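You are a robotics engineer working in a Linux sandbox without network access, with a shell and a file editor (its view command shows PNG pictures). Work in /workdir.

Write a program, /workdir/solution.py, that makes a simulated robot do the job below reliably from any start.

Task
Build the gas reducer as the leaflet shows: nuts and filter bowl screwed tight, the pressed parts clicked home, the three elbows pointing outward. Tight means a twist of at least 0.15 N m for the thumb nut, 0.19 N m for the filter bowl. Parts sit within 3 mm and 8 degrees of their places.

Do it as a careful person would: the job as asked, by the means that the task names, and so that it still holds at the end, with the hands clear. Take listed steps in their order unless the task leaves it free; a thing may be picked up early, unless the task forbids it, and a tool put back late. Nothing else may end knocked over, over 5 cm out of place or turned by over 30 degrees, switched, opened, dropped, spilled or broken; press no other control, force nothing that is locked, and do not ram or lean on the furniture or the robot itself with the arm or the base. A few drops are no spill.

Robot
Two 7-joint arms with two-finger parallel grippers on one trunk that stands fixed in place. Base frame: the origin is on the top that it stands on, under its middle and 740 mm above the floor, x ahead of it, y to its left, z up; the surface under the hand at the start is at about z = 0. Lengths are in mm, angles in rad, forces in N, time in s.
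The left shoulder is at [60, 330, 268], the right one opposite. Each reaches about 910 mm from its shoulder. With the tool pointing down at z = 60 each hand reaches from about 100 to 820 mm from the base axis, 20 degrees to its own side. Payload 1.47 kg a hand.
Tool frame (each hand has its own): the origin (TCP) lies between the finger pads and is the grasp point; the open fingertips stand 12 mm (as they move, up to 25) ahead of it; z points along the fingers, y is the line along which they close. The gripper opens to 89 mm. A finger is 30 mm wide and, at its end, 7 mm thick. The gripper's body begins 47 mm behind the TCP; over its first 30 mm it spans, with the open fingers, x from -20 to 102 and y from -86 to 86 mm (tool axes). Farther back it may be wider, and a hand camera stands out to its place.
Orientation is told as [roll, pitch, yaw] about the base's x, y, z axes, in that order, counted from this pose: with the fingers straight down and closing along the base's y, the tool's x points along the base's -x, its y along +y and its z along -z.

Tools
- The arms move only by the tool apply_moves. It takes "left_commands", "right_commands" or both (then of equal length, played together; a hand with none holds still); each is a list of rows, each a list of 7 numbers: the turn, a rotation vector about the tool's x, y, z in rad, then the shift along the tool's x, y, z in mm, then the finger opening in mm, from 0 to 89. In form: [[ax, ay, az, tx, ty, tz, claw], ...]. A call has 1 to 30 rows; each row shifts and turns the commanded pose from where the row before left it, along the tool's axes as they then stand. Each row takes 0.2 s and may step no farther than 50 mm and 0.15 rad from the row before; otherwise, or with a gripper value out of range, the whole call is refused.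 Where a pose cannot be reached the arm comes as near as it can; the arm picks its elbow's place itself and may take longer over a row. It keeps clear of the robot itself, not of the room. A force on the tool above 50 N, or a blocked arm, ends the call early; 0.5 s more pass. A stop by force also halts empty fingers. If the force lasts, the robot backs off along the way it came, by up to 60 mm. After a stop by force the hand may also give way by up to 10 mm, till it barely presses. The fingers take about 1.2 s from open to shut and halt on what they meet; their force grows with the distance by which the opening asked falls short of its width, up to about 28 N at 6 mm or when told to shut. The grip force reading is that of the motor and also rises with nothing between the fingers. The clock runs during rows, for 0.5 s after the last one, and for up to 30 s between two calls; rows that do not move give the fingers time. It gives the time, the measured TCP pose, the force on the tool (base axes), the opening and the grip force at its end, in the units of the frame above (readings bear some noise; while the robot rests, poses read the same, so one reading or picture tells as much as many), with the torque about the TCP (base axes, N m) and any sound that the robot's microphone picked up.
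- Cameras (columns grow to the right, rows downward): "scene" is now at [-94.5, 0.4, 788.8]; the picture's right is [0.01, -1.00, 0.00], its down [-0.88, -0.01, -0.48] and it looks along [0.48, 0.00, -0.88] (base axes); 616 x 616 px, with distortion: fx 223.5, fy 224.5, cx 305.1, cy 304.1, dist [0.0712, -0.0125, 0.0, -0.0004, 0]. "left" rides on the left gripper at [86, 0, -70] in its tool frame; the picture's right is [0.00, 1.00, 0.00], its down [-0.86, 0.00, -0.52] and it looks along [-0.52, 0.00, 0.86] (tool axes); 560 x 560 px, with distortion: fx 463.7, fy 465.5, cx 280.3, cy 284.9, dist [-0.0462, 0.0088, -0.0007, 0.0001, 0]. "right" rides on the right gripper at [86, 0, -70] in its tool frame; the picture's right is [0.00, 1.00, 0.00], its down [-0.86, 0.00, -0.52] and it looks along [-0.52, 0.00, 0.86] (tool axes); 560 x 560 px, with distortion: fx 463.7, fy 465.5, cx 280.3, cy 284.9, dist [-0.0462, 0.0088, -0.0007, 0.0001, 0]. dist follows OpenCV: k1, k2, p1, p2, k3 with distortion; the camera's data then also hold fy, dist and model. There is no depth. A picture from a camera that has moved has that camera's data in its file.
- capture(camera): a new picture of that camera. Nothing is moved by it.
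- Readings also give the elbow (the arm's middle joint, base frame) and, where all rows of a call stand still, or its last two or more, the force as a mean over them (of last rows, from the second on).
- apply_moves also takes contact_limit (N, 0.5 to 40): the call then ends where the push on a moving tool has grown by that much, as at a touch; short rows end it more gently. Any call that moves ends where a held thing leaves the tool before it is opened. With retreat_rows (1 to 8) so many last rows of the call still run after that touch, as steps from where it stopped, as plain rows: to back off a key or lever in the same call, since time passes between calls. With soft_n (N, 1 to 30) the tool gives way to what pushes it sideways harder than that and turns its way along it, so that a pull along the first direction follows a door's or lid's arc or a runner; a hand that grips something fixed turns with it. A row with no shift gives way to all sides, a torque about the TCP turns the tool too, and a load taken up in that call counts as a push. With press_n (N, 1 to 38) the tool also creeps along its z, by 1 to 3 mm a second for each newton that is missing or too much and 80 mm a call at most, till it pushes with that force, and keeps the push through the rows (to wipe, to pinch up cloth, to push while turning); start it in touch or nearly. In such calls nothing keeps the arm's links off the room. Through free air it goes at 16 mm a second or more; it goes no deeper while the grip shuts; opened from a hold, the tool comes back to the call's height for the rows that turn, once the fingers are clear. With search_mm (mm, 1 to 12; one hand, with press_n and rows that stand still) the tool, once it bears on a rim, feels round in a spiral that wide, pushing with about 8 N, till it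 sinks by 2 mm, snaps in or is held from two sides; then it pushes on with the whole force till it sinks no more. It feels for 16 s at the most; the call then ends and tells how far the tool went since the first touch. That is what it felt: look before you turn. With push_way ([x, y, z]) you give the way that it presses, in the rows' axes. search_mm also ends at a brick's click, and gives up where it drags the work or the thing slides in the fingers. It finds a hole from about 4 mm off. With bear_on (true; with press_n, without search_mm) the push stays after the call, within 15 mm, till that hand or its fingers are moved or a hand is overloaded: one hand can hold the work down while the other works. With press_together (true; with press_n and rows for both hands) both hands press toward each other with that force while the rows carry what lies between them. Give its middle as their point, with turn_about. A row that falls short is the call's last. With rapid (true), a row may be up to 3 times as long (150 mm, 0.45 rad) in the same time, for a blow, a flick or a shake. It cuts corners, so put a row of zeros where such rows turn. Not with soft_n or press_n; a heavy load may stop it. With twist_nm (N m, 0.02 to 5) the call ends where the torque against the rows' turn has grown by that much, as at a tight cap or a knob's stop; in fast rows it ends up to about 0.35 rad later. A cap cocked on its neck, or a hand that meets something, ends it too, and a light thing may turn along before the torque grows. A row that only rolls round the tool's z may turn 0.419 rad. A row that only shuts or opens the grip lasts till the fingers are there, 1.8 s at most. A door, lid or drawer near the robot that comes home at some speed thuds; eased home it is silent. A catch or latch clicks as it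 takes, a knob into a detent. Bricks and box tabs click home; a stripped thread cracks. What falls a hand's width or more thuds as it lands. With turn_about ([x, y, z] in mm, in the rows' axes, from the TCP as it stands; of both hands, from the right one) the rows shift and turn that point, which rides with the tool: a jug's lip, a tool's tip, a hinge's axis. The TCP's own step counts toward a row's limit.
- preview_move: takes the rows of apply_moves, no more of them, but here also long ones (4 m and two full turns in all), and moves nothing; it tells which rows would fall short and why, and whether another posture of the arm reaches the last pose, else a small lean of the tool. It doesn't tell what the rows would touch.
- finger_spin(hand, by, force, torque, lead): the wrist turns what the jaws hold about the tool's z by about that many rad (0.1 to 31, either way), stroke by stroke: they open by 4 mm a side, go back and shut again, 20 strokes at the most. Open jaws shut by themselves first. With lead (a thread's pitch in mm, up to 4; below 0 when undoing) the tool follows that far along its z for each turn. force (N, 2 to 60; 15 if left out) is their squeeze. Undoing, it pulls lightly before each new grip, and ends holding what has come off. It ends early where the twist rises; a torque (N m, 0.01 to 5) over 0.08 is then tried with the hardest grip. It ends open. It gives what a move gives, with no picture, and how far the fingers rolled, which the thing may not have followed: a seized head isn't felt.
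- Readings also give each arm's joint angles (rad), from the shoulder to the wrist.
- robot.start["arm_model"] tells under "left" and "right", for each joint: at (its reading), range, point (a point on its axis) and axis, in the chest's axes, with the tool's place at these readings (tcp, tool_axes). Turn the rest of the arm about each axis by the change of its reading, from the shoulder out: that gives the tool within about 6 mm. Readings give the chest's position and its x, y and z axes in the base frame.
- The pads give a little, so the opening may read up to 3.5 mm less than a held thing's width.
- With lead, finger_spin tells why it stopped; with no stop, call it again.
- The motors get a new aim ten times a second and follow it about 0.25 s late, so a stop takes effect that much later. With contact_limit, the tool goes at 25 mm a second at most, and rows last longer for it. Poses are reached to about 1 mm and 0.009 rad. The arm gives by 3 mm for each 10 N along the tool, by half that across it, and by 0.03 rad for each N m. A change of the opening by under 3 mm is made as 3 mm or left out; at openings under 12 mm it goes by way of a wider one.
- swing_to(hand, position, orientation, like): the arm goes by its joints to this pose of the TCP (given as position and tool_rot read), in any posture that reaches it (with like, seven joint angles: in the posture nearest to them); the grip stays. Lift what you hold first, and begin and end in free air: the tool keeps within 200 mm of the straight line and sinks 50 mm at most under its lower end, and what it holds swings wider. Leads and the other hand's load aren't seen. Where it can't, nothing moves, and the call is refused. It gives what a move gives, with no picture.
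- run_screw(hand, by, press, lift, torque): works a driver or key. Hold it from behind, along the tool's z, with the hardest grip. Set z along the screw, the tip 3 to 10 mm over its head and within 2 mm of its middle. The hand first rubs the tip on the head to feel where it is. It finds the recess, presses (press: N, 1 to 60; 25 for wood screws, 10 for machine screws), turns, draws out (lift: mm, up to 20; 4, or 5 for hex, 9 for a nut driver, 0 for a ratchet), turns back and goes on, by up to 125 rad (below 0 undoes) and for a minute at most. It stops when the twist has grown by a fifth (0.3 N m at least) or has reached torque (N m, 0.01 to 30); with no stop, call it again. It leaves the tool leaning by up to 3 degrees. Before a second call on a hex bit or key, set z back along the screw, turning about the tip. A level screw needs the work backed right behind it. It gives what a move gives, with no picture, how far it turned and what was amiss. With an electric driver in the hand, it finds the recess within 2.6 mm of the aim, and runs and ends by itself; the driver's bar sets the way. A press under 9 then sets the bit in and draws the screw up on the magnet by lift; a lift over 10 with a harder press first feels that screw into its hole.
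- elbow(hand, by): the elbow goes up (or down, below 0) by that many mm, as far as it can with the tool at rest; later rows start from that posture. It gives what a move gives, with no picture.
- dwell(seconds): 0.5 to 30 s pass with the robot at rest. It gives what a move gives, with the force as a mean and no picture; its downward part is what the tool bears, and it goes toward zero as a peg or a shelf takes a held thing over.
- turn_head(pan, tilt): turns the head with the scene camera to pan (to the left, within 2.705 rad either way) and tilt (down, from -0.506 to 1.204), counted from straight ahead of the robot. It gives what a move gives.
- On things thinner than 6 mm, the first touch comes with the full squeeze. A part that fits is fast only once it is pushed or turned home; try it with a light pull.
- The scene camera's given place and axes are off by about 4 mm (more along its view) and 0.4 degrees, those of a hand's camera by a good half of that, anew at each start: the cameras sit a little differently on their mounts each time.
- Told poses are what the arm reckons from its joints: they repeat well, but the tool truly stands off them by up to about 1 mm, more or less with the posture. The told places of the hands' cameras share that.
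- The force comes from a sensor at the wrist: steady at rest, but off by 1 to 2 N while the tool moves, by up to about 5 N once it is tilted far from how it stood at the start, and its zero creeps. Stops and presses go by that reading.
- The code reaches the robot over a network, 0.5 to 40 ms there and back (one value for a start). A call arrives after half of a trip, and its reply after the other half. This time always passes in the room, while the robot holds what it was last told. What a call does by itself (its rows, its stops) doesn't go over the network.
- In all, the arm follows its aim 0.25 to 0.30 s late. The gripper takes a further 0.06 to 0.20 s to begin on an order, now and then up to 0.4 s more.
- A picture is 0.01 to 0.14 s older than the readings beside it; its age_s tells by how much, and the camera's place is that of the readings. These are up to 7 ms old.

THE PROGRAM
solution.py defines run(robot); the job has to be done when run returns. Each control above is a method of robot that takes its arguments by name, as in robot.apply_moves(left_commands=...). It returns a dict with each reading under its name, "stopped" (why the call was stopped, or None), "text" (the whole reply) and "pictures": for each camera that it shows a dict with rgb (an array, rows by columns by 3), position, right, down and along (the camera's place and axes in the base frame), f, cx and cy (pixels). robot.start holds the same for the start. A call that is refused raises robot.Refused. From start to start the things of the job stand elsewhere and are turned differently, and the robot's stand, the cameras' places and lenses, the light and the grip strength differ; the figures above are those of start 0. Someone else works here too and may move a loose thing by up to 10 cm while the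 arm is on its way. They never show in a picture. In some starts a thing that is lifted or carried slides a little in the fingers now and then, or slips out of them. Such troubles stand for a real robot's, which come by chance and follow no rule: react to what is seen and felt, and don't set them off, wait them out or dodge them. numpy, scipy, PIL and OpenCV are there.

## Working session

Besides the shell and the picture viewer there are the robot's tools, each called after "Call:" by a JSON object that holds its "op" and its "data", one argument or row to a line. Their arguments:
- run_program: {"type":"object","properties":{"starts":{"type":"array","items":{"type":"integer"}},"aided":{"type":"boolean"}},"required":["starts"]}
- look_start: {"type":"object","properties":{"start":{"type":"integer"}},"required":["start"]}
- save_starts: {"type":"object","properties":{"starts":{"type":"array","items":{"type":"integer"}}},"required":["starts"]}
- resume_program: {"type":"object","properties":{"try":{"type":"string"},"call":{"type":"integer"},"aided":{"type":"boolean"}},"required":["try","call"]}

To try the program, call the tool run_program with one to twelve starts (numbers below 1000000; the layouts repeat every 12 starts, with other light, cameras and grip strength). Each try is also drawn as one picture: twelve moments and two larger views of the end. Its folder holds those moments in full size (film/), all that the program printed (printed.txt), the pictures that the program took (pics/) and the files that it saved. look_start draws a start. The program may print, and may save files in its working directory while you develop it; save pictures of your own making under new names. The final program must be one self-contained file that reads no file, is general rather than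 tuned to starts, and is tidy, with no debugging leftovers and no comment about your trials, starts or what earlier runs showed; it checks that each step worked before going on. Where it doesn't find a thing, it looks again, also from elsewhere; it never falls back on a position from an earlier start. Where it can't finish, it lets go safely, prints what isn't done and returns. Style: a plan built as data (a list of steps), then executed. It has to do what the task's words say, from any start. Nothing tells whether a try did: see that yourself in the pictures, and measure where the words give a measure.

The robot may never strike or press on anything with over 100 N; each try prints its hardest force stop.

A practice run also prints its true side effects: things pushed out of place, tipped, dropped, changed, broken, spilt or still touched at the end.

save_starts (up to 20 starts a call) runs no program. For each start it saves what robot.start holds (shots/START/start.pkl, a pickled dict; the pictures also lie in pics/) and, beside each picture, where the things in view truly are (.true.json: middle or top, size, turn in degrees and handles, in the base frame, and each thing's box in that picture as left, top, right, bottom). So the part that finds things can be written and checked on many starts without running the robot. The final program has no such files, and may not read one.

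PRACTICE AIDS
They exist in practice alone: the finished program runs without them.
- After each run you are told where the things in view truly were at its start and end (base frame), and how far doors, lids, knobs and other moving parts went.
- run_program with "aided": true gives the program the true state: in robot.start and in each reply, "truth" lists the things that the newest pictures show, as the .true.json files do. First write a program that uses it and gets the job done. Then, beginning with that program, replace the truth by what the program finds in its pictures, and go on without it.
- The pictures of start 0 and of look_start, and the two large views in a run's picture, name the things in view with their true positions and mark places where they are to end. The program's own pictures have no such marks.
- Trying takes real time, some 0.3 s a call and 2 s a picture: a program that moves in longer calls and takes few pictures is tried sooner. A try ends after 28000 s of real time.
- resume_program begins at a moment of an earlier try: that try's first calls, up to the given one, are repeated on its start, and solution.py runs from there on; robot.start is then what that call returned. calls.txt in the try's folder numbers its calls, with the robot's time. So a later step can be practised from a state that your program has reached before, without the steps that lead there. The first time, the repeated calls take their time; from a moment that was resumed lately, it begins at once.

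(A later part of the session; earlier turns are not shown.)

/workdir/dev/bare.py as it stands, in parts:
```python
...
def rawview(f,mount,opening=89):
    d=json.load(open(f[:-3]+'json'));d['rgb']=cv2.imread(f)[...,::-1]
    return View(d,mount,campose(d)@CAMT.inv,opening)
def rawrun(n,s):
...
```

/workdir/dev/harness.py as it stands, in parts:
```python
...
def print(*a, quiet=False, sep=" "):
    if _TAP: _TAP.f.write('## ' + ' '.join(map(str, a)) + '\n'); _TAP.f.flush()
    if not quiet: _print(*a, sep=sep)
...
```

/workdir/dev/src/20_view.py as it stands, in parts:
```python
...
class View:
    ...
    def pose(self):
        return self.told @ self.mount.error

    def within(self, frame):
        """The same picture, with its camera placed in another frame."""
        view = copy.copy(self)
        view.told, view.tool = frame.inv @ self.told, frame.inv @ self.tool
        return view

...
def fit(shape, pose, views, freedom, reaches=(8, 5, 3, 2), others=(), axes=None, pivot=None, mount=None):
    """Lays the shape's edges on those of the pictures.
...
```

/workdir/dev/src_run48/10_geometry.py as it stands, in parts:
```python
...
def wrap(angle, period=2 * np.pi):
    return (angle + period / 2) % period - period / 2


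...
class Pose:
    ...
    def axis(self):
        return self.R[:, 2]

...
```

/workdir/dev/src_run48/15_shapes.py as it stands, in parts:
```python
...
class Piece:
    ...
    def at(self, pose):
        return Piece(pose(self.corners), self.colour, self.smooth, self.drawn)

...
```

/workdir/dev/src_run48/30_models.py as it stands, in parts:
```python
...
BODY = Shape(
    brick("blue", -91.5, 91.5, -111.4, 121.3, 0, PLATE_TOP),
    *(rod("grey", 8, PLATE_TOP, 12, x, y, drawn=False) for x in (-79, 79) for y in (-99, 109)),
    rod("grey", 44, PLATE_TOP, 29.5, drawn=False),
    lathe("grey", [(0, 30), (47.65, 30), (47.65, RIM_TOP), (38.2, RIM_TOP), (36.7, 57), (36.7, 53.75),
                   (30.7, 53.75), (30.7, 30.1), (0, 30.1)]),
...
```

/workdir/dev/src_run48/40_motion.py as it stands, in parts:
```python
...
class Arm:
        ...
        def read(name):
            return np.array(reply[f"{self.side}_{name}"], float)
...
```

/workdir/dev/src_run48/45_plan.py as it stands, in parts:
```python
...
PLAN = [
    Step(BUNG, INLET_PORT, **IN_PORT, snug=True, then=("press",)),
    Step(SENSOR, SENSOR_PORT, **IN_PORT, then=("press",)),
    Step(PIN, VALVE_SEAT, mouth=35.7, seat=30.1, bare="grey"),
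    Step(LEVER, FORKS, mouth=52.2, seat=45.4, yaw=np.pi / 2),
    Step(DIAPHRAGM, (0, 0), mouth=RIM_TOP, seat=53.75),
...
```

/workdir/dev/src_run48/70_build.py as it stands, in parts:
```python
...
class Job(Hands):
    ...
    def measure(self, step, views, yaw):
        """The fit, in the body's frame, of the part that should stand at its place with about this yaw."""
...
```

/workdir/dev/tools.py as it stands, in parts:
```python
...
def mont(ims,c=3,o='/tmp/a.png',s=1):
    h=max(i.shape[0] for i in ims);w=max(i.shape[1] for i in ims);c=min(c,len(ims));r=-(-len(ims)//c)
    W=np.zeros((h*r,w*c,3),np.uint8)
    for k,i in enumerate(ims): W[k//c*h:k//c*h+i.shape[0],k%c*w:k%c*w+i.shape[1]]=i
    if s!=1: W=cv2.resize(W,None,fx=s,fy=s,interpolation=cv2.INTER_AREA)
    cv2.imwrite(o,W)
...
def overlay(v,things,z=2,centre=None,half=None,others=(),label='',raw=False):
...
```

View /workdir/runs/050_start143/film.png

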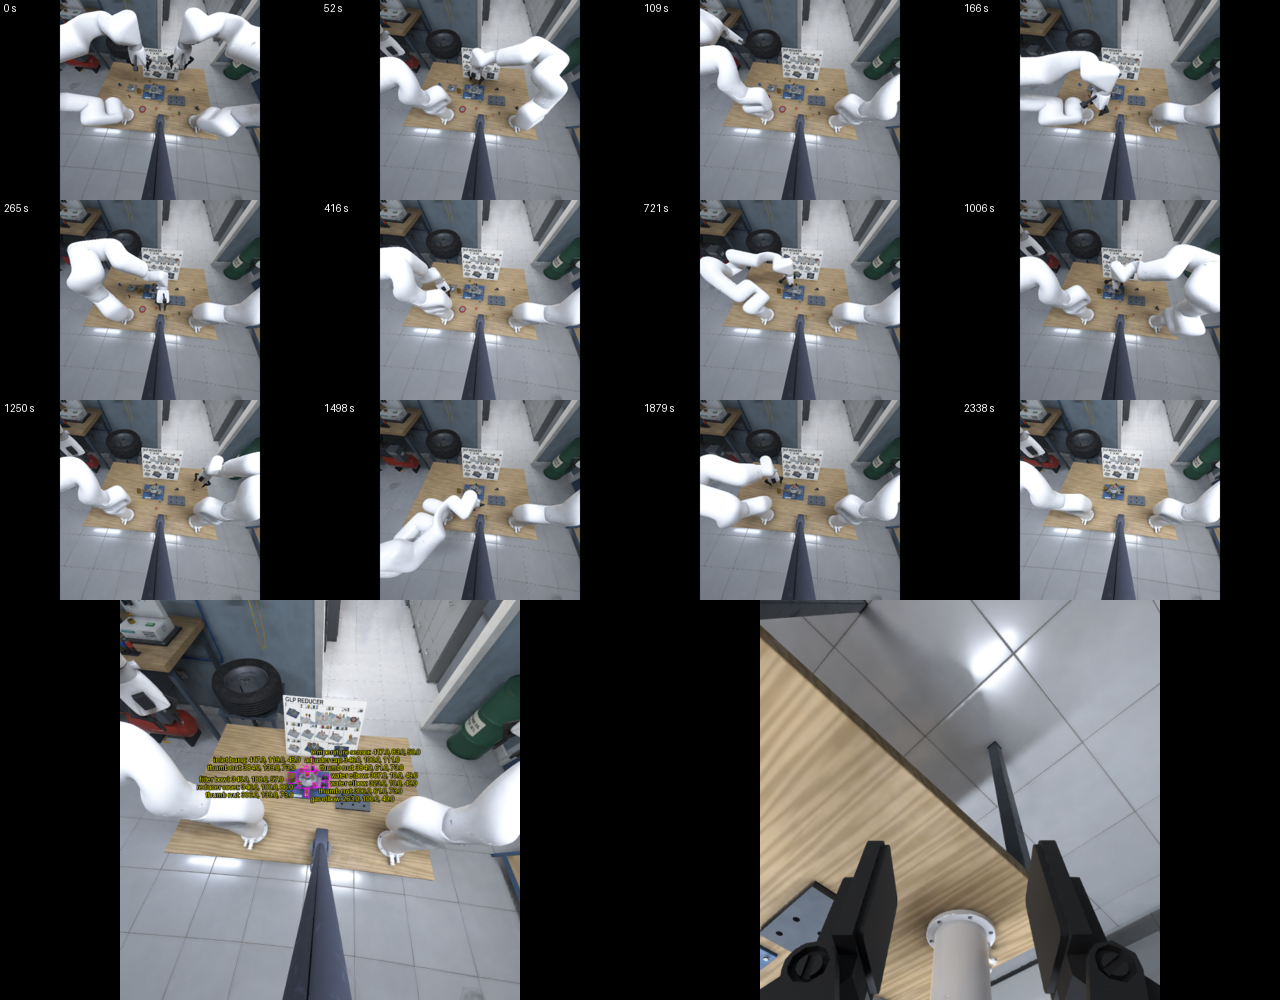

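```bash
cd /workdir && cp -r dev/src dev/src_run50 && cp solution.py dev/solution_run50.py && sed -n 1,40p solution.py && grep -n "#" solution.py | cut -c1-170
```

```text
"""Builds the gas reducer as its leaflet shows."""

import copy
import itertools
from contextlib import suppress
from dataclasses import dataclass, field, replace
from functools import cached_property, lru_cache, partial

import cv2
import numpy as np
from scipy import ndimage
from scipy.spatial import ConvexHull, cKDTree
from scipy.spatial.transform import Rotation


# ---------------------------------------------------------------- geometry

EX, EY, EZ = np.eye(3)
DOWN = np.diag([-1.0, 1.0, -1.0])


def first(entry):
    return entry[0]


def vec(*values):
    return np.array(values, float)


def norm(v):
    return float(np.linalg.norm(v))


def unit(v):
    return v / np.maximum(np.linalg.norm(v, axis=-1, keepdims=True), 1e-12)


def wrap(angle, period=2 * np.pi):
    return (angle + period / 2) % period - period / 2

16:# ---------------------------------------------------------------- geometry
114:# ---------------------------------------------------------------- shapes
284:# ---------------------------------------------------------------- pictures
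289:TONES = np.array([(1 / 3, 1 / 3, 1 / 3), (1.5, -1.5, 0), (0.5, 0.5, -1)], np.float32)  # lightness, red, yellow
291:# Each colour runs from shade to glare through these tints (see View.tints).
303:    "steel": [(-1.1, 0.02, 0.03), (0, 0, 0), (0.55, -0.17, -0.26), (-0.9, -0.14, -0.23)],  # may mirror the wood
336:    cast: tuple = ()  # the wood's red and yellow in the first picture that showed enough of it
553:# ---------------------------------------------------------------- what stands on the table
555:# The body's frame: origin on the table under the middle of its rim, x toward the leaflet, y toward the filter.
593:# The robot keeps its hands out of these two: the room round each arm's foot, and round the other arm's shoulder.
619:    depth: float  # how far the pads may reach past the middle
621:    aside: float = 0.0  # how far from the pads' centre line the part is to sit
622:    squeeze: float = 8.0  # by how much the opening asked falls short of the width
631:    folds: int = 0  # how often it looks the same in one turn about z; 0 for a round part
632:    lies: bool = False  # whether it is likelier to lie than to stand
633:    reversible: bool = False  # whether either end may be up
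715:# ---------------------------------------------------------------- finding things in a picture
721:    odds: dict = field(default_factory=dict)  # how well each kind matches what was seen, 1 for the best
801:        self.gains, self.marked = {}, {}  # by colour
1040:# ---------------------------------------------------------------- the hand and what it must not meet
1042:TRAVEL_HEIGHT = 62.0  # over the tallest loose part, wherever it may have been put
1043:SWING_HEIGHT = 240.0  # from here up the arm may go by its joints
1093:# ---------------------------------------------------------------- arms
1228:        self.load = None  # the part in the fingers, with its pose in the tool frame
1230:        self.trail = []  # the last way travelled
1232:        self.unloaded = self.force  # the force reading before the last touch
1240:        self.aim = self.pose  # the commanded pose, from which rows count
1386:# ---------------------------------------------------------------- the plan
1393:    mouth: float  # where it first meets its guide on the way down
1394:    seat: float  # where it is home
1395:    proud: float = 0.0  # how far above its seat it stands when it is only set in
1396:    snug: bool = False  # whether it has to be pushed even so far
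1397:    leeway: float = 1.3  # how much too high it may be felt without a search for the way in
1398:    bare: str = ""  # a colour that shows only while it is missing, where its place alone has much the same edges
1415:ATTEMPTS = 8  # at each step
1416:PLAIN = 0.48  # the share of its edges that has to show for a part to count as there
1418:UPRIGHT_ONLY = (PIN, COVER, NUT, CAP)  # set in with the fingers straight down
1441:# ---------------------------------------------------------------- looking round
1454:        self.laid_out = []  # the loose parts as they were first found
1455:        self.built = {}  # step: the pose of its part on the body
1456:        self.tried = []  # the (arm, tool pose) pairs already used for the step in work
1457:        self.upset = set()  # the kinds of which a part may have fallen or been knocked over
1458:        self.blocked = []  # where the part in the hand could not be set down
1734:# ---------------------------------------------------------------- handling parts
1737:SLACKS = (9.0, 5.5, 3.2)  # by how much the fingers open to let go, as the room allows
1738:HIGHEST_RELEASE = 5.0  # over the table, where a tilted hand can't get lower with a part that it has turned over
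1747:    cramped: bool  # close to the robot, a tilted hand holds back a little and comes and goes aslant
1842:    goal: Pose  # of the part
1843:    rise: float  # from how far above the goal it comes straight down
1855:    bearing: bool = False  # whether it presses down as it goes
2193:# ---------------------------------------------------------------- building
2200:        self.last_seen = None  # where to begin looking for the part in work
2201:        self.astray = None  # that part, if it has just been seen to lie otherwise than it should
```

Call:
{"op": "run_program", "data": {
  "starts": [24144,51745,77186,103467,230008,348917,412302,567799,630020,745101,888010,960011]
}}

```text
start 24144: the program ran to its end; ended at 2129 s after 813 calls; force stops 0; side effects: none; picture: runs/051_start24144/film.png
truly, at the start (base frame, mm): valve pin middle [209.0, 298.0, 7.0], turned 27.0 degrees; valve lever middle [279.0, 156.0, 4.0], turned 0.0 degrees; diaphragm middle [293.0, 343.0, 11.0], turned -23.0 degrees; main spring middle [122.0, 28.0, 15.0], turned 141.0 degrees; spring seat middle [405.0, 202.0, 7.0], turned 21.0 degrees; reducer cover middle [482.0, 302.0, 27.0], turned 124.0 degrees; filter element middle [466.0, -63.0, 13.0], turned -42.0 degrees; ring magnet middle [277.0, 230.0, 5.0], turned -80.0 degrees; thumb nut middle [482.0, -165.0, 7.0], turned -111.0 degrees; thumb nut middle [194.0, -399.0, 7.0], turned 75.0 degrees; thumb nut middle [147.0, -79.0, 7.0], turned -150.0 degrees; thumb nut middle [363.0, -329.0, 7.0], turned 129.0 degrees; adjuster cap middle [427.0, -161.0, 7.0], turned -120.0 degrees; filter bowl middle [202.0, 18.0, 19.0], turned 166.0 degrees; water elbow middle [475.0, -340.0, 9.0], turned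 113.0 degrees; water elbow middle [378.0, -392.0, 9.0], turned 137.0 degrees
truly, at the end (base frame, mm): reducer cover middle [345.0, 1.0, 86.0], turned 90.0 degrees; filter element middle [346.0, 88.0, 51.0], turned -41.0 degrees; ring magnet middle [345.0, 88.0, 69.0], turned -80.0 degrees; thumb nut middle [384.0, 39.0, 73.0], turned -129.0 degrees; thumb nut middle [384.0, -39.0, 73.0], turned 85.0 degrees; thumb nut middle [306.0, -39.0, 73.0], turned -160.0 degrees; thumb nut middle [306.0, 39.0, 73.0], turned 113.0 degrees; adjuster cap middle [345.0, 1.0, 111.0], turned -120.0 degrees; filter bowl middle [345.0, 88.0, 57.0], turned 111.0 degrees; water elbow middle [367.0, -90.0, 49.0], turned -89.0 degrees; water elbow middle [323.0, -90.0, 49.0], turned -88.0 degrees; gas elbow middle [263.0, 0.0, 49.0], turned -92.0 degrees; temperature sensor middle [417.0, -17.0, 50.0], turned -125.0 degrees; inlet bung middle [417.0, 18.0, 45.0], turned -72.0 degrees
The gas reducer is built.

start 51745: the program ran to its end; ended at 2022 s after 764 calls; force stops 0; side effects: none; picture: runs/051_start51745/film.png
truly, at the start (base frame, mm): valve pin middle [366.0, 371.0, 7.0], turned -64.0 degrees; valve lever middle [242.0, 648.0, 4.0], turned 41.0 degrees; diaphragm middle [392.0, 482.0, 11.0], turned 158.0 degrees; main spring middle [348.0, 571.0, 15.0], turned 10.0 degrees; spring seat middle [472.0, 268.0, 7.0], turned -164.0 degrees; reducer cover middle [257.0, 421.0, 27.0], turned -173.0 degrees; filter element middle [467.0, 200.0, 13.0], turned -158.0 degrees; ring magnet middle [469.0, 312.0, 5.0], turned -173.0 degrees; thumb nut middle [463.0, 42.0, 7.0], turned -22.0 degrees; thumb nut middle [478.0, -144.0, 7.0],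 turned -14.0 degrees; thumb nut middle [368.0, -21.0, 7.0], turned -154.0 degrees; adjuster cap middle [347.0, -214.0, 7.0], turned -1.0 degrees; filter bowl middle [446.0, 382.0, 19.0], turned 83.0 degrees; water elbow middle [153.0, 38.0, 9.0], turned 75.0 degrees; water elbow middle [359.0, -173.0, 9.0], turned -71.0 degrees; gas elbow middle [174.0, -197.0, 8.0], turned -6.0 degrees
truly, at the end (base frame, mm): reducer cover middle [345.0, 200.0, 86.0], turned 180.0 degrees; thumb nut middle [306.0, 239.0, 73.0], turned 179.0 degrees; thumb nut middle [384.0, 239.0, 73.0], turned -39.0 degrees; thumb nut middle [384.0, 161.0, 73.0], turned -41.0 degrees; thumb nut middle [306.0, 161.0, 73.0], turned -156.0 degrees; adjuster cap middle [345.0, 200.0, 111.0], turned -1.0 degrees; filter bowl middle [345.0, 288.0, 57.0], turned 43.0 degrees; water elbow middle [367.0, 110.0, 49.0], turned -92.0 degrees; water elbow middle [323.0, 110.0, 49.0], turned -91.0 degrees; gas elbow middle [263.0, 200.0, 49.0], turned -92.0 degrees; temperature sensor middle [417.0, 183.0, 50.0], turned -134.0 degrees; inlet bung middle [417.0, 219.0, 44.0], turned 76.0 degrees
The gas reducer is built.

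start 77186: the program ran to its end; ended at 2195 s after 816 calls; force stops 0; side effects: none; picture: runs/051_start77186/film.png
truly, at the start (base frame, mm): valve pin middle [371.0, 149.0, 7.0], turned -117.0 degrees; valve lever middle [233.0, 196.0, 4.0], turned 89.0 degrees; diaphragm middle [113.0, 215.0, 11.0], turned 148.0 degrees; main spring middle [262.0, 451.0, 15.0], turned -22.0 degrees; spring seat middle [402.0, 219.0, 7.0], turned 108.0 degrees; reducer cover middle [286.0, 334.0, 27.0], turned -92.0 degrees; filter element middle [210.0, 132.0, 13.0], turned -57.0 degrees; ring magnet middle [197.0, 32.0, 5.0], turned 129.0 degrees; thumb nut middle [127.0, 45.0, 7.0], turned 8.0 degrees; thumb nut middle [188.0, -105.0, 7.0], turned -28.0 degrees; thumb nut middle [469.0, -87.0, 7.0], turned 152.0 degrees; thumb nut middle [106.0, -61.0, 7.0], turned 163.0 degrees; adjuster cap middle [460.0, 181.0, 7.0], turned 158.0 degrees; filter bowl middle [520.0, 277.0, 19.0], turned 161.0 degrees; water elbow middle [486.0, -331.0, 9.0], turned -69.0 degrees; water elbow middle [437.0, -148.0, 9.0], turned -151.0 degrees
truly, at the end (base frame, mm): reducer cover middle [345.0, 0.0, 86.0], turned -90.0 degrees; thumb nut middle [306.0, 39.0, 73.0], turned -7.0 degrees; thumb nut middle [306.0, -39.0, 73.0], turned -43.0 degrees; thumb nut middle [384.0, 39.0, 73.0], turned 143.0 degrees; thumb nut middle [384.0, -39.0, 73.0], turned 141.0 degrees; adjuster cap middle [345.0, 0.0, 111.0], turned 127.0 degrees; filter bowl middle [345.0, 88.0, 57.0], turned -11.0 degrees; water elbow middle [323.0, -90.0, 49.0], turned -88.0 degrees; water elbow middle [367.0, -90.0, 49.0], turned -90.0 degrees; gas elbow middle [263.0, 0.0, 49.0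], turned -89.0 degrees; temperature sensor middle [417.0, -17.0, 50.0], turned -139.0 degrees; inlet bung middle [417.0, 18.0, 45.0], turned -73.0 degrees
diaphragm: the diaphragm is no longer where it was
The gas reducer is built.

start 103467: the program ran to its end; ended at 1974 s after 722 calls; force stops 0; side effects: none; picture: runs/051_start103467/film.png
truly, at the start (base frame, mm): valve lever middle [175.0, 300.0, 4.0], turned 175.0 degrees; main spring middle [466.0, 154.0, 15.0], turned 151.0 degrees; spring seat middle [337.0, 313.0, 7.0], turned -76.0 degrees; reducer cover middle [358.0, 522.0, 27.0], turned -62.0 degrees; filter element middle [368.0, 387.0, 13.0], turned 39.0 degrees; ring magnet middle [435.0, 313.0, 5.0], turned -144.0 degrees; thumb nut middle [363.0, -229.0, 7.0], turned -166.0 degrees; thumb nut middle [368.0, -79.0, 7.0], turned 166.0 degrees; thumb nut middle [347.0, -312.0, 7.0], turned 166.0 degrees; thumb nut middle [372.0, -130.0, 7.0], turned -100.0 degrees; adjuster cap middle [477.0, 51.0, 7.0], turned 84.0 degrees; filter bowl middle [472.0, 421.0, 19.0], turned 179.0 degrees; water elbow middle [147.0, -139.0, 9.0], turned -121.0 degrees; water elbow middle [439.0, -77.0, 9.0], turned -119.0 degrees; gas elbow middle [160.0, 91.0, 8.0], turned 50.0 degrees; temperature sensor middle [290.0, 317.0, 8.0], turned 148.0 degrees
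truly, at the end (base frame, mm): reducer cover middle [345.0, 100.0, 86.0], turned -90.0 degrees; thumb nut middle [306.0, 139.0, 73.0], turned 176.0 degrees; thumb nut middle [384.0, 139.0, 73.0], turned 166.0 degrees; thumb nut middle [384.0, 61.0, 73.0], turned 95.0 degrees; thumb nut middle [306.0, 61.0, 73.0], turned -111.0 degrees; adjuster cap middle [345.0, 100.0, 111.0], turned 85.0 degrees; filter bowl middle [345.0, 188.0, 57.0], turned 92.0 degrees; water elbow middle [323.0, 10.0, 49.0], turned -89.0 degrees; water elbow middle [367.0, 10.0, 49.0], turned -89.0 degrees; gas elbow middle [263.0, 100.0, 49.0], turned -92.0 degrees; temperature sensor middle [417.0, 83.0, 50.0], turned -152.0 degrees; inlet bung middle [417.0, 119.0, 45.0], turned 56.0 degrees
The gas reducer is built.

start 230008: the program ran to its end; ended at 2175 s after 789 calls; force stops 0; side effects: none; picture: runs/051_start230008/film.png
truly, at the start (base frame, mm): valve pin middle [431.0, 526.0, 7.0], turned 172.0 degrees; valve lever middle [262.0, 381.0, 4.0], turned 83.0 degrees; diaphragm middle [254.0, 494.0, 11.0], turned 110.0 degrees; main spring middle [195.0, 83.0, 15.0], turned 133.0 degrees; spring seat middle [164.0, 558.0, 7.0], turned 165.0 degrees; reducer cover middle [341.0, 652.0, 27.0], turned 143.0 degrees; ring magnet middle [437.0, 438.0, 5.0], turned -14.0 degrees; thumb nut middle [373.0, -151.0, 7.0], turned 161.0 degrees; thumb nut middle [191.0, -210.0, 7.0], turned 102.0 degrees; thumb nut middle [370.0, 32.0, 7.0], turned -48.0 degrees; thumb nut middle [457.0, 120.0, 7.0], turned 31.0 degrees; adjuster cap middle [442.0, -44.0, 7.0], turned -32.0 degrees; filter bowl middle [370.0, 413.0, 19.0], turned -35.0 degrees; water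 elbow middle [180.0, -27.0, 9.0], turned 83.0 degrees; water elbow middle [229.0, 168.0, 9.0], turned -84.0 degrees; gas elbow middle [165.0, 216.0, 8.0], turned 9.0 degrees
truly, at the end (base frame, mm): reducer cover middle [345.0, 199.0, 86.0], turned 90.0 degrees; thumb nut middle [306.0, 239.0, 73.0], turned 158.0 degrees; thumb nut middle [384.0, 161.0, 73.0], turned 102.0 degrees; thumb nut middle [306.0, 161.0, 73.0], turned -59.0 degrees; thumb nut middle [384.0, 239.0, 73.0], turned 105.0 degrees; adjuster cap middle [345.0, 199.0, 111.0], turned -32.0 degrees; filter bowl middle [345.0, 288.0, 57.0], turned -10.0 degrees; water elbow middle [323.0, 110.0, 49.0], turned -90.0 degrees; water elbow middle [367.0, 110.0, 49.0], turned -89.0 degrees; gas elbow middle [263.0, 200.0, 49.0], turned -90.0 degrees; temperature sensor middle [417.0, 183.0, 50.0], turned -148.0 degrees; inlet bung middle [417.0, 219.0, 44.0], turned 47.0 degrees
The gas reducer is built.

start 348917: the program ran to its end; ended at 2077 s after 780 calls; force stops 0; side effects: none; picture: runs/051_start348917/film.png
truly, at the start (base frame, mm): valve pin middle [381.0, 525.0, 7.0], turned -158.0 degrees; valve lever middle [145.0, 152.0, 4.0], turned 97.0 degrees; diaphragm middle [225.0, 335.0, 11.0], turned -92.0 degrees; reducer cover middle [356.0, 420.0, 27.0], turned 167.0 degrees; filter element middle [413.0, 290.0, 13.0], turned -147.0 degrees; ring magnet middle [294.0, 280.0, 5.0], turned -150.0 degrees; thumb nut middle [513.0, -201.0, 7.0], turned 16.0 degrees; thumb nut middle [185.0, 72.0, 7.0], turned -101.0 degrees; thumb nut middle [435.0, -71.0, 7.0], turned -61.0 degrees; thumb nut middle [357.0, -295.0, 7.0], turned 59.0 degrees; adjuster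 cap middle [145.0, -164.0, 7.0], turned -155.0 degrees; filter bowl middle [475.0, 425.0, 19.0], turned -13.0 degrees; water elbow middle [136.0, -42.0, 9.0], turned -56.0 degrees; water elbow middle [439.0, -185.0, 9.0], turned 108.0 degrees; gas elbow middle [367.0, -199.0, 8.0], turned 159.0 degrees; temperature sensor middle [130.0, -92.0, 8.0], turned -129.0 degrees
truly, at the end (base frame, mm): reducer cover middle [346.0, 100.0, 86.0], turned 180.0 degrees; thumb nut middle [306.0, 139.0, 73.0], turned 1.0 degrees; thumb nut middle [384.0, 139.0, 73.0], turned -110.0 degrees; thumb nut middle [306.0, 61.0, 73.0], turned -82.0 degrees; thumb nut middle [384.0, 61.0, 73.0], turned 45.0 degrees; adjuster cap middle [346.0, 100.0, 111.0], turned -155.0 degrees; filter bowl middle [345.0, 188.0, 57.0], turned -12.0 degrees; water elbow middle [323.0, 10.0, 49.0], turned -88.0 degrees; water elbow middle [367.0, 10.0, 49.0], turned -89.0 degrees; gas elbow middle [263.0, 100.0, 49.0], turned -90.0 degrees; temperature sensor middle [417.0, 83.0, 50.0], turned -167.0 degrees; inlet bung middle [417.0, 119.0, 44.0], turned -77.0 degrees
The gas reducer is built.

start 412302: the program ran to its end; ended at 2252 s after 865 calls; force stops 0; side effects: none; picture: runs/051_start412302/film.png
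truly, at the start (base frame, mm): valve lever middle [97.0, 220.0, 4.0], turned -69.0 degrees; diaphragm middle [142.0, 127.0, 11.0], turned 129.0 degrees; main spring middle [386.0, -187.0, 15.0], turned 12.0 degrees; spring seat middle [33.0, 189.0, 7.0], turned -140.0 degrees; reducer cover middle [328.0, 413.0, 27.0], turned -25.0 degrees; filter element middle [357.0, 218.0, 13.0], turned 23.0 degrees; ring magnet middle [522.0, 265.0, 5.0], turned -71.0 degrees; thumb nut middle [428.0, -229.0, 7.0], turned -84.0 degrees; thumb nut middle [521.0, -306.0, 7.0], turned 123.0 degrees; thumb nut middle [418.0, -286.0, 7.0], turned -175.0 degrees; thumb nut middle [134.0, -1.0, 7.0], turned -20.0 degrees; adjuster cap middle [519.0, -362.0, 7.0], turned -65.0 degrees; filter bowl middle [475.0, 117.0, 19.0], turned 113.0 degrees; water elbow middle [385.0, -364.0, 9.0], turned 23.0 degrees; water elbow middle [351.0, -292.0, 9.0], turned -139.0 degrees; temperature sensor middle [125.0, -89.0, 8.0], turned 155.0 degrees
truly, at the end (base frame, mm): reducer cover middle [345.0, 0.0, 86.0], turned -90.0 degrees; thumb nut middle [306.0, -39.0, 73.0], turned -98.0 degrees; thumb nut middle [384.0, -39.0, 73.0], turned 114.0 degrees; thumb nut middle [306.0, 39.0, 73.0], turned 172.0 degrees; thumb nut middle [384.0, 39.0, 73.0], turned -29.0 degrees; adjuster cap middle [345.0, 0.0, 111.0], turned -66.0 degrees; filter bowl middle [345.0, 88.0, 57.0], turned 119.0 degrees; water elbow middle [323.0, -90.0, 49.0], turned -88.0 degrees; water elbow middle [368.0, -90.0, 49.0], turned -84.0 degrees; gas elbow middle [263.0, 0.0, 49.0], turned -90.0 degrees; temperature sensor middle [417.0, -17.0, 50.0], turned -160.0 degrees; inlet bung middle [417.0, 19.0, 44.0],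 turned -44.0 degrees
gas elbow: the gas elbow slipped out of the fingers
water elbow: the water elbow slipped out of the fingers
The gas reducer is built.

start 567799: the program ran to its end; ended at 2147 s after 753 calls; force stops 0; side effects: none; picture: runs/051_start567799/film.png
truly, at the start (base frame, mm): valve pin middle [376.0, 339.0, 7.0], turned 37.0 degrees; valve lever middle [355.0, 282.0, 4.0], turned 11.0 degrees; diaphragm middle [293.0, 415.0, 11.0], turned 30.0 degrees; main spring middle [424.0, 549.0, 15.0], turned 50.0 degrees; spring seat middle [427.0, 310.0, 7.0], turned 3.0 degrees; reducer cover middle [545.0, 422.0, 27.0], turned -178.0 degrees; filter element middle [200.0, 89.0, 13.0], turned 81.0 degrees; ring magnet middle [152.0, 301.0, 5.0], turned -90.0 degrees; thumb nut middle [401.0, -268.0, 7.0], turned -23.0 degrees; thumb nut middle [481.0, 32.0, 7.0], turned 161.0 degrees; thumb nut middle [387.0, -109.0, 7.0], turned -127.0 degrees; thumb nut middle [372.0, -372.0, 7.0], turned -156.0 degrees; adjuster cap middle [260.0, -280.0, 7.0], turned -161.0 degrees; filter bowl middle [218.0, 234.0, 19.0], turned 52.0 degrees; water elbow middle [426.0, -165.0, 9.0], turned 50.0 degrees; water elbow middle [521.0, -208.0, 9.0], turned 51.0 degrees
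truly, at the end (base frame, mm): reducer cover middle [344.0, 100.0, 86.0], turned 180.0 degrees; thumb nut middle [306.0, 139.0, 73.0], turned -38.0 degrees; thumb nut middle [384.0, 139.0, 73.0], turned 148.0 degrees; thumb nut middle [306.0, 61.0, 73.0], turned -139.0 degrees; thumb nut middle [384.0, 61.0, 73.0], turned -171.0 degrees; adjuster cap middle [344.0, 100.0, 111.0], turned -145.0 degrees; filter bowl middle [345.0, 188.0, 57.0], turned 20.0 degrees; water elbow middle [367.0, 10.0, 49.0], turned -89.0 degrees; water elbow middle [323.0, 10.0, 49.0], turned -89.0 degrees; gas elbow middle [263.0, 100.0, 49.0], turned -92.0 degrees; temperature sensor middle [417.0, 83.0, 50.0], turned -144.0 degrees; inlet bung middle [417.0, 119.0, 44.0], turned 43.0 degrees
valve lever: the valve lever is no longer where it was
The gas reducer is built.

start 630020: the program ran to its end; ended at 2123 s after 789 calls; force stops 0; side effects: none; picture: runs/051_start630020/film.png
truly, at the start (base frame, mm): valve pin middle [480.0, 212.0, 7.0], turned 0.0 degrees; valve lever middle [177.0, 362.0, 4.0], turned -131.0 degrees; diaphragm middle [217.0, 479.0, 11.0], turned -118.0 degrees; main spring middle [217.0, 628.0, 15.0], turned -164.0 degrees; spring seat middle [358.0, 420.0, 7.0], turned 88.0 degrees; reducer cover middle [418.0, 520.0, 27.0], turned -80.0 degrees; filter element middle [463.0, 291.0, 13.0], turned -76.0 degrees; ring magnet middle [399.0, 367.0, 5.0], turned -12.0 degrees; thumb nut middle [63.0, 164.0, 7.0], turned -51.0 degrees; thumb nut middle [361.0, -123.0, 7.0], turned -69.0 degrees; thumb nut middle [375.0, -78.0, 7.0], turned -91.0 degrees; thumb nut middle [360.0, 11.0, 7.0], turned 91.0 degrees; adjuster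 cap middle [408.0, -155.0, 7.0], turned 20.0 degrees; filter bowl middle [556.0, 485.0, 19.0], turned -88.0 degrees; water elbow middle [141.0, -77.0, 9.0], turned 87.0 degrees; water elbow middle [182.0, 198.0, 9.0], turned 174.0 degrees
truly, at the end (base frame, mm): reducer cover middle [346.0, 200.0, 86.0], turned -90.0 degrees; thumb nut middle [306.0, 161.0, 73.0], turned -59.0 degrees; thumb nut middle [384.0, 161.0, 73.0], turned -131.0 degrees; thumb nut middle [306.0, 239.0, 73.0], turned -167.0 degrees; thumb nut middle [384.0, 239.0, 73.0], turned 73.0 degrees; adjuster cap middle [346.0, 200.0, 111.0], turned 4.0 degrees; filter bowl middle [345.0, 288.0, 57.0], turned -12.0 degrees; water elbow middle [323.0, 110.0, 49.0], turned -91.0 degrees; water elbow middle [367.0, 110.0, 49.0], turned -88.0 degrees; gas elbow middle [263.0, 200.0, 49.0], turned -90.0 degrees; temperature sensor middle [417.0, 183.0, 50.0], turned -154.0 degrees; inlet bung middle [417.0, 220.0, 45.0], turned 78.0 degrees
The gas reducer is built.

start 745101: the program ran to its end; ended at 2875 s after 1071 calls; force stops 0; side effects: none; picture: runs/051_start745101/film.png
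truly, at the start (base frame, mm): valve pin middle [344.0, 345.0, 7.0], turned 179.0 degrees; valve lever middle [387.0, 261.0, 4.0], turned -89.0 degrees; main spring middle [147.0, 108.0, 15.0], turned 16.0 degrees; spring seat middle [191.0, 257.0, 7.0], turned 176.0 degrees; reducer cover middle [450.0, 483.0, 27.0], turned 87.0 degrees; filter element middle [269.0, 301.0, 13.0], turned -74.0 degrees; ring magnet middle [211.0, 157.0, 5.0], turned 125.0 degrees; thumb nut middle [475.0, 98.0, 7.0], turned 177.0 degrees; thumb nut middle [511.0, -314.0, 7.0], turned -95.0 degrees; thumb nut middle [360.0, -109.0, 7.0], turned -96.0 degrees; thumb nut middle [28.0, -134.0, 7.0], turned 58.0 degrees; adjuster cap middle [149.0, 6.0, 7.0], turned 122.0 degrees; filter bowl middle [471.0, -2.0, 19.0], turned 146.0 degrees; water elbow middle [453.0, -87.0, 9.0], turned 10.0 degrees; water elbow middle [327.0, -24.0, 12.0], turned 80.0 degrees; gas elbow middle [193.0, -317.0, 8.0], turned 25.0 degrees
truly, at the end (base frame, mm): reducer cover middle [346.0, 99.0, 86.0], turned 90.0 degrees; thumb nut middle [384.0, 61.0, 73.0], turned 155.0 degrees; thumb nut middle [306.0, 139.0, 73.0], turned -111.0 degrees; thumb nut middle [384.0, 139.0, 73.0], turned -116.0 degrees; thumb nut middle [306.0, 61.0, 73.0], turned 41.0 degrees; adjuster cap middle [346.0, 99.0, 111.0], turned 122.0 degrees; filter bowl middle [345.0, 188.0, 57.0], turned -100.0 degrees; water elbow middle [323.0, 10.0, 49.0], turned -91.0 degrees; water elbow middle [367.0, 10.0, 49.0], turned -89.0 degrees; gas elbow middle [263.0, 100.0, 49.0], turned -89.0 degrees; temperature sensor middle [417.0, 83.0, 50.0], turned 48.0 degrees; inlet bung middle [417.0, 119.0, 44.0], turned -171.0 degrees
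temperature sensor: the temperature sensor slipped out of the fingers
filter bowl: the fingers met something over the filter bowl
gas elbow: the gas elbow slipped out of the fingers
The gas reducer is built.

start 888010: the program ran to its end; ended at 2181 s after 810 calls; force stops 0; side effects: none; picture: runs/051_start888010/film.png
truly, at the start (base frame, mm): valve lever middle [236.0, 369.0, 4.0], turned -12.0 degrees; diaphragm middle [137.0, -4.0, 11.0], turned 91.0 degrees; main spring middle [467.0, -47.0, 15.0], turned 76.0 degrees; spring seat middle [397.0, 267.0, 7.0], turned 27.0 degrees; reducer cover middle [149.0, 137.0, 27.0], turned -139.0 degrees; filter element middle [369.0, 130.0, 13.0], turned 31.0 degrees; ring magnet middle [349.0, 244.0, 5.0], turned -78.0 degrees; thumb nut middle [197.0, -120.0, 7.0], turned 34.0 degrees; thumb nut middle [442.0, -248.0, 7.0], turned 167.0 degrees; thumb nut middle [420.0, -313.0, 7.0], turned -122.0 degrees; thumb nut middle [146.0, -194.0, 7.0], turned -107.0 degrees; adjuster cap middle [234.0, -465.0, 7.0], turned 46.0 degrees; filter bowl middle [533.0, 179.0, 19.0], turned 126.0 degrees; water elbow middle [206.0, -400.0, 9.0], turned -173.0 degrees; water elbow middle [356.0, -537.0, 9.0], turned -90.0 degrees; gas elbow middle [391.0, -221.0, 8.0], turned 9.0 degrees
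truly, at the end (base frame, mm): reducer cover middle [346.0, -50.0, 86.0], turned -90.0 degrees; thumb nut middle [384.0, -11.0, 73.0], turned 28.0 degrees; thumb nut middle [306.0, -11.0, 73.0], turned 158.0 degrees; thumb nut middle [384.0, -89.0, 73.0], turned -135.0 degrees; thumb nut middle [306.0, -89.0, 73.0], turned -115.0 degrees; adjuster cap middle [346.0, -50.0, 111.0], turned 31.0 degrees; filter bowl middle [345.0, 38.0, 57.0], turned -19.0 degrees; water elbow middle [367.0, -140.0, 49.0], turned -89.0 degrees; water elbow middle [323.0, -140.0, 49.0], turned -88.0 degrees; gas elbow middle [263.0, -50.0, 49.0], turned -91.0 degrees; temperature sensor middle [417.0, -67.0, 50.0], turned -117.0 degrees; inlet bung middle [417.0, -31.0, 44.0], turned 64.0 degrees
The gas reducer is built.

start 960011: the program ran to its end; ended at 2155 s after 831 calls; force stops 0; side effects: none; picture: runs/051_start960011/film.png
truly, at the start (base frame, mm): valve pin middle [499.0, 345.0, 7.0], turned 5.0 degrees; valve lever middle [263.0, 364.0, 4.0], turned -142.0 degrees; diaphragm middle [133.0, 195.0, 11.0], turned -33.0 degrees; main spring middle [395.0, 504.0, 15.0], turned -141.0 degrees; spring seat middle [489.0, 172.0, 7.0], turned -6.0 degrees; reducer cover middle [374.0, 364.0, 27.0], turned -93.0 degrees; filter element middle [239.0, 25.0, 13.0], turned 7.0 degrees; thumb nut middle [417.0, -344.0, 7.0], turned 42.0 degrees; thumb nut middle [453.0, 117.0, 7.0], turned 104.0 degrees; thumb nut middle [106.0, -123.0, 7.0], turned 74.0 degrees; thumb nut middle [169.0, -84.0, 7.0], turned -8.0 degrees; adjuster cap middle [155.0, 55.0, 7.0], turned -20.0 degrees; filter bowl middle [333.0, 271.0, 19.0], turned 14.0 degrees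; water elbow middle [200.0, -364.0, 9.0], turned -130.0 degrees; water elbow middle [401.0, -154.0, 9.0], turned 120.0 degrees; gas elbow middle [81.0, -53.0, 8.0], turned 64.0 degrees
truly, at the end (base frame, mm): reducer cover middle [346.0, 100.0, 86.0], turned -90.0 degrees; thumb nut middle [306.0, 139.0, 73.0], turned 28.0 degrees; thumb nut middle [384.0, 139.0, 73.0], turned 96.0 degrees; thumb nut middle [384.0, 61.0, 73.0], turned 54.0 degrees; thumb nut middle [306.0, 61.0, 73.0], turned -20.0 degrees; adjuster cap middle [346.0, 100.0, 111.0], turned -20.0 degrees; filter bowl middle [345.0, 188.0, 57.0], turned 4.0 degrees; water elbow middle [323.0, 10.0, 49.0], turned -89.0 degrees; water elbow middle [367.0, 10.0, 49.0], turned -90.0 degrees; gas elbow middle [263.0, 100.0, 49.0], turned -91.0 degrees; temperature sensor middle [417.0, 83.0, 50.0], turned -161.0 degrees; inlet bung middle [417.0, 120.0, 45.0], turned -72.0 degrees
thumb nut: the thumb nut slipped out of the fingers
The gas reducer is built.
```

```bash
cd /workdir && cmp solution.py dev/solution_run50.py && cmp solution.py runs/051_start960011/solution.py && echo "same file as run" && grep -nE "dbg|truth|open\(|pickle|imwrite|import os" solution.py; grep -h ":" runs/05[01]_*/printed.txt | sed 's/^[^:]*: //; s/the [a-z ]* \(slipped\|is no longer\|sits\|stands\)/\1/' | sort | uniq -c; grep -l slipped runs/05[01]_*/printed.txt | wc -l; tail -n 75 runs/051_start412302/calls.txt | cut -c1-90 | paste - - - ; ls runs/051_start412302/pics/*.png | sort -t/ -k4 -n | tail -8
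```

```text
same file as run
1813:def room_to_open(tool, width, slack, things):
1912:                    room = room_to_open(change @ tool, width, SLACKS[-1], things) if extra < np.inf else 0
2034:        slack = next((s for s in SLACKS if room_to_open(arm.pose, arm.width, s, things) > 2), SLACKS[-1])
2087:            if (room_to_open(tool, arm.width, SLACKS[-1], things) > 0 and arm.chain.reaches(tool, things)
2258:            if room_to_open(tool, arm.width, 0, self.things()) < -0.5:
      7 is no longer where it was
      3 sits askew in the fingers
      9 slipped out of the fingers
      1 stands askew
      1 the fingers met something over the filter bowl
7
791 2114.7 s apply_moves	792 2116.0 s apply_moves	793 2116.2 s preview_move
794 2121.5 s apply_moves	795 2121.6 s preview_move	796 2124.2 s apply_moves
797 2124.2 s capture	798 2125.4 s preview_move	799 2127.8 s apply_moves
800 2127.8 s capture	801 2128.6 s preview_move	802 2132.8 s apply_moves
803 2132.8 s capture	804 2133.2 s preview_move	805 2139.7 s apply_moves
806 2142.2 s apply_moves	807 2142.2 s capture	808 2142.6 s preview_move
809 2146.1 s apply_moves	810 2146.2 s preview_move	811 2151.8 s apply_moves
812 2151.8 s capture	813 2152.1 s preview_move	814 2155.7 s apply_moves
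815 2155.7 s capture	816 2163.7 s preview_move	817 2163.7 s preview_move
818 2170.1 s apply_moves	819 2170.1 s capture	820 2171.3 s apply_moves
821 2174.5 s apply_moves	822 2174.5 s capture	823 2177.6 s apply_moves
824 2178.9 s apply_moves	825 2179.0 s preview_move	826 2185.9 s apply_moves
827 2187.9 s apply_moves	828 2187.9 s capture	829 2188.8 s apply_moves
830 2190.1 s apply_moves	831 2193.0 s apply_moves	832 2194.6 s apply_moves
833 2197.3 s apply_moves	834 2197.3 s capture	835 2198.4 s preview_move
836 2202.3 s apply_moves	837 2202.3 s capture	838 2204.5 s apply_moves
839 2205.2 s apply_moves	840 2207.4 s apply_moves	841 2208.9 s apply_moves
842 2211.3 s apply_moves	843 2212.6 s apply_moves	844 2215.3 s apply_moves
845 2215.4 s capture	846 2216.3 s preview_move	847 2219.8 s apply_moves
848 2219.8 s capture	849 2221.9 s apply_moves	850 2223.4 s apply_moves
851 2225.4 s apply_moves	852 2227.6 s apply_moves	853 2229.7 s apply_moves
854 2231.8 s apply_moves	855 2234.0 s apply_moves	856 2236.1 s apply_moves
857 2238.3 s apply_moves	858 2239.6 s apply_moves	859 2241.0 s apply_moves
860 2242.3 s apply_moves	861 2243.8 s apply_moves	862 2245.8 s apply_moves
863 2245.8 s capture	864 2246.7 s preview_move	865 2252.2 s apply_moves
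runs/051_start412302/pics/883_left.png
runs/051_start412302/pics/886_left.png
runs/051_start412302/pics/892_left.png
runs/051_start412302/pics/898_left.png
runs/051_start412302/pics/901_left.png
runs/051_start412302/pics/909_left.png
runs/051_start412302/pics/912_left.png
runs/051_start412302/pics/928_left.png
```

```bash
cd /workdir && cat > /tmp/t4.py <<'EOF'
__name__='x'; exec(open('/workdir/dev/bare.py').read())
ims=[]
for run,s in((51,412302),(50,139)):
    F,mounts,body=rawrun(run,s)
    print(s,'body',body.p,round(body.yaw*57.3,2))
    j.built={d:d.at(d.seat) for d in PLAN}
    for f in F[-6:]:
        v=rawview(f,mounts['left' if 'left' in f else 'right'],45)
        b=fit(BODY,body,[v],(2,2,.7,0,0,.01),(8,5,3,2),[(d.kind.shape,body@p) for d,p in j.built.items()]); v=v.within(b.pose)
        st=PLAN[18]; m=j.measure(st,[v],st.yaw)
        print(os.path.basename(f),'bodyyaw',round(b.pose.yaw*57.3,2),round(b.score,2),'elbow',m.pose.p-st.at(st.seat).p,m.pose.axis[:2]*57.3,round(wrap(m.pose.yaw-st.yaw)*57.3,1),round(m.score,2))
        if f in F[-3:]: ims.append(overlay(v,[(st.kind.shape,m.pose)],2,st.at(50).p,120,label=f'{s} '+os.path.basename(f)))
mont(ims,3)
EOF
python3 /tmp/t4.py
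```

```text
412302 body [344.84   0.12   0.08] -0.06
892_left.png bodyyaw 0.11 0.73 elbow [-0.01 -0.07  5.89] [0.08 0.16] 1.2 0.29
898_left.png bodyyaw 0.12 0.67 elbow [ 0.01 -0.07  1.46] [ 0.19 -0.13] -5.1 0.62
901_left.png bodyyaw 0.13 0.63 elbow [-0.24 -0.93  2.61] [ 0.38 -1.1 ] -3.4 0.68
909_left.png bodyyaw 0.14 0.66 elbow [-0.06 -0.05  2.03] [-0.01 -0.69] 2.0 0.67
912_left.png bodyyaw 0.14 0.71 elbow [0.2  0.05 1.97] [0.33 0.2 ] 1.9 0.77
928_left.png bodyyaw 0.11 0.71 elbow [0.07 0.12 0.33] [ 0.31 -0.37] 1.5 0.72
139 body [345.97  99.5    0.85] -0.25
839_right.png bodyyaw -0.28 0.69 elbow [0.01 0.04 1.05] [-0.08 -0.19] -3.7 0.28
846_right.png bodyyaw -0.24 0.66 elbow [0.01 0.17 0.98] [ 0.17 -0.06] -5.8 0.67
849_right.png bodyyaw -0.33 0.81 elbow [0.03 0.09 1.62] [0.36 0.2 ] -4.9 0.72
857_right.png bodyyaw -0.32 0.83 elbow [0.07 0.19 2.17] [0.09 0.03] 1.2 0.76
860_right.png bodyyaw -0.35 0.75 elbow [0.11 0.   1.39] [ 0.32 -0.53] 1.3 0.66
876_right.png bodyyaw -0.34 0.73 elbow [0.06 0.1  0.21] [ 0.21 -0.16] 0.8 0.64
```

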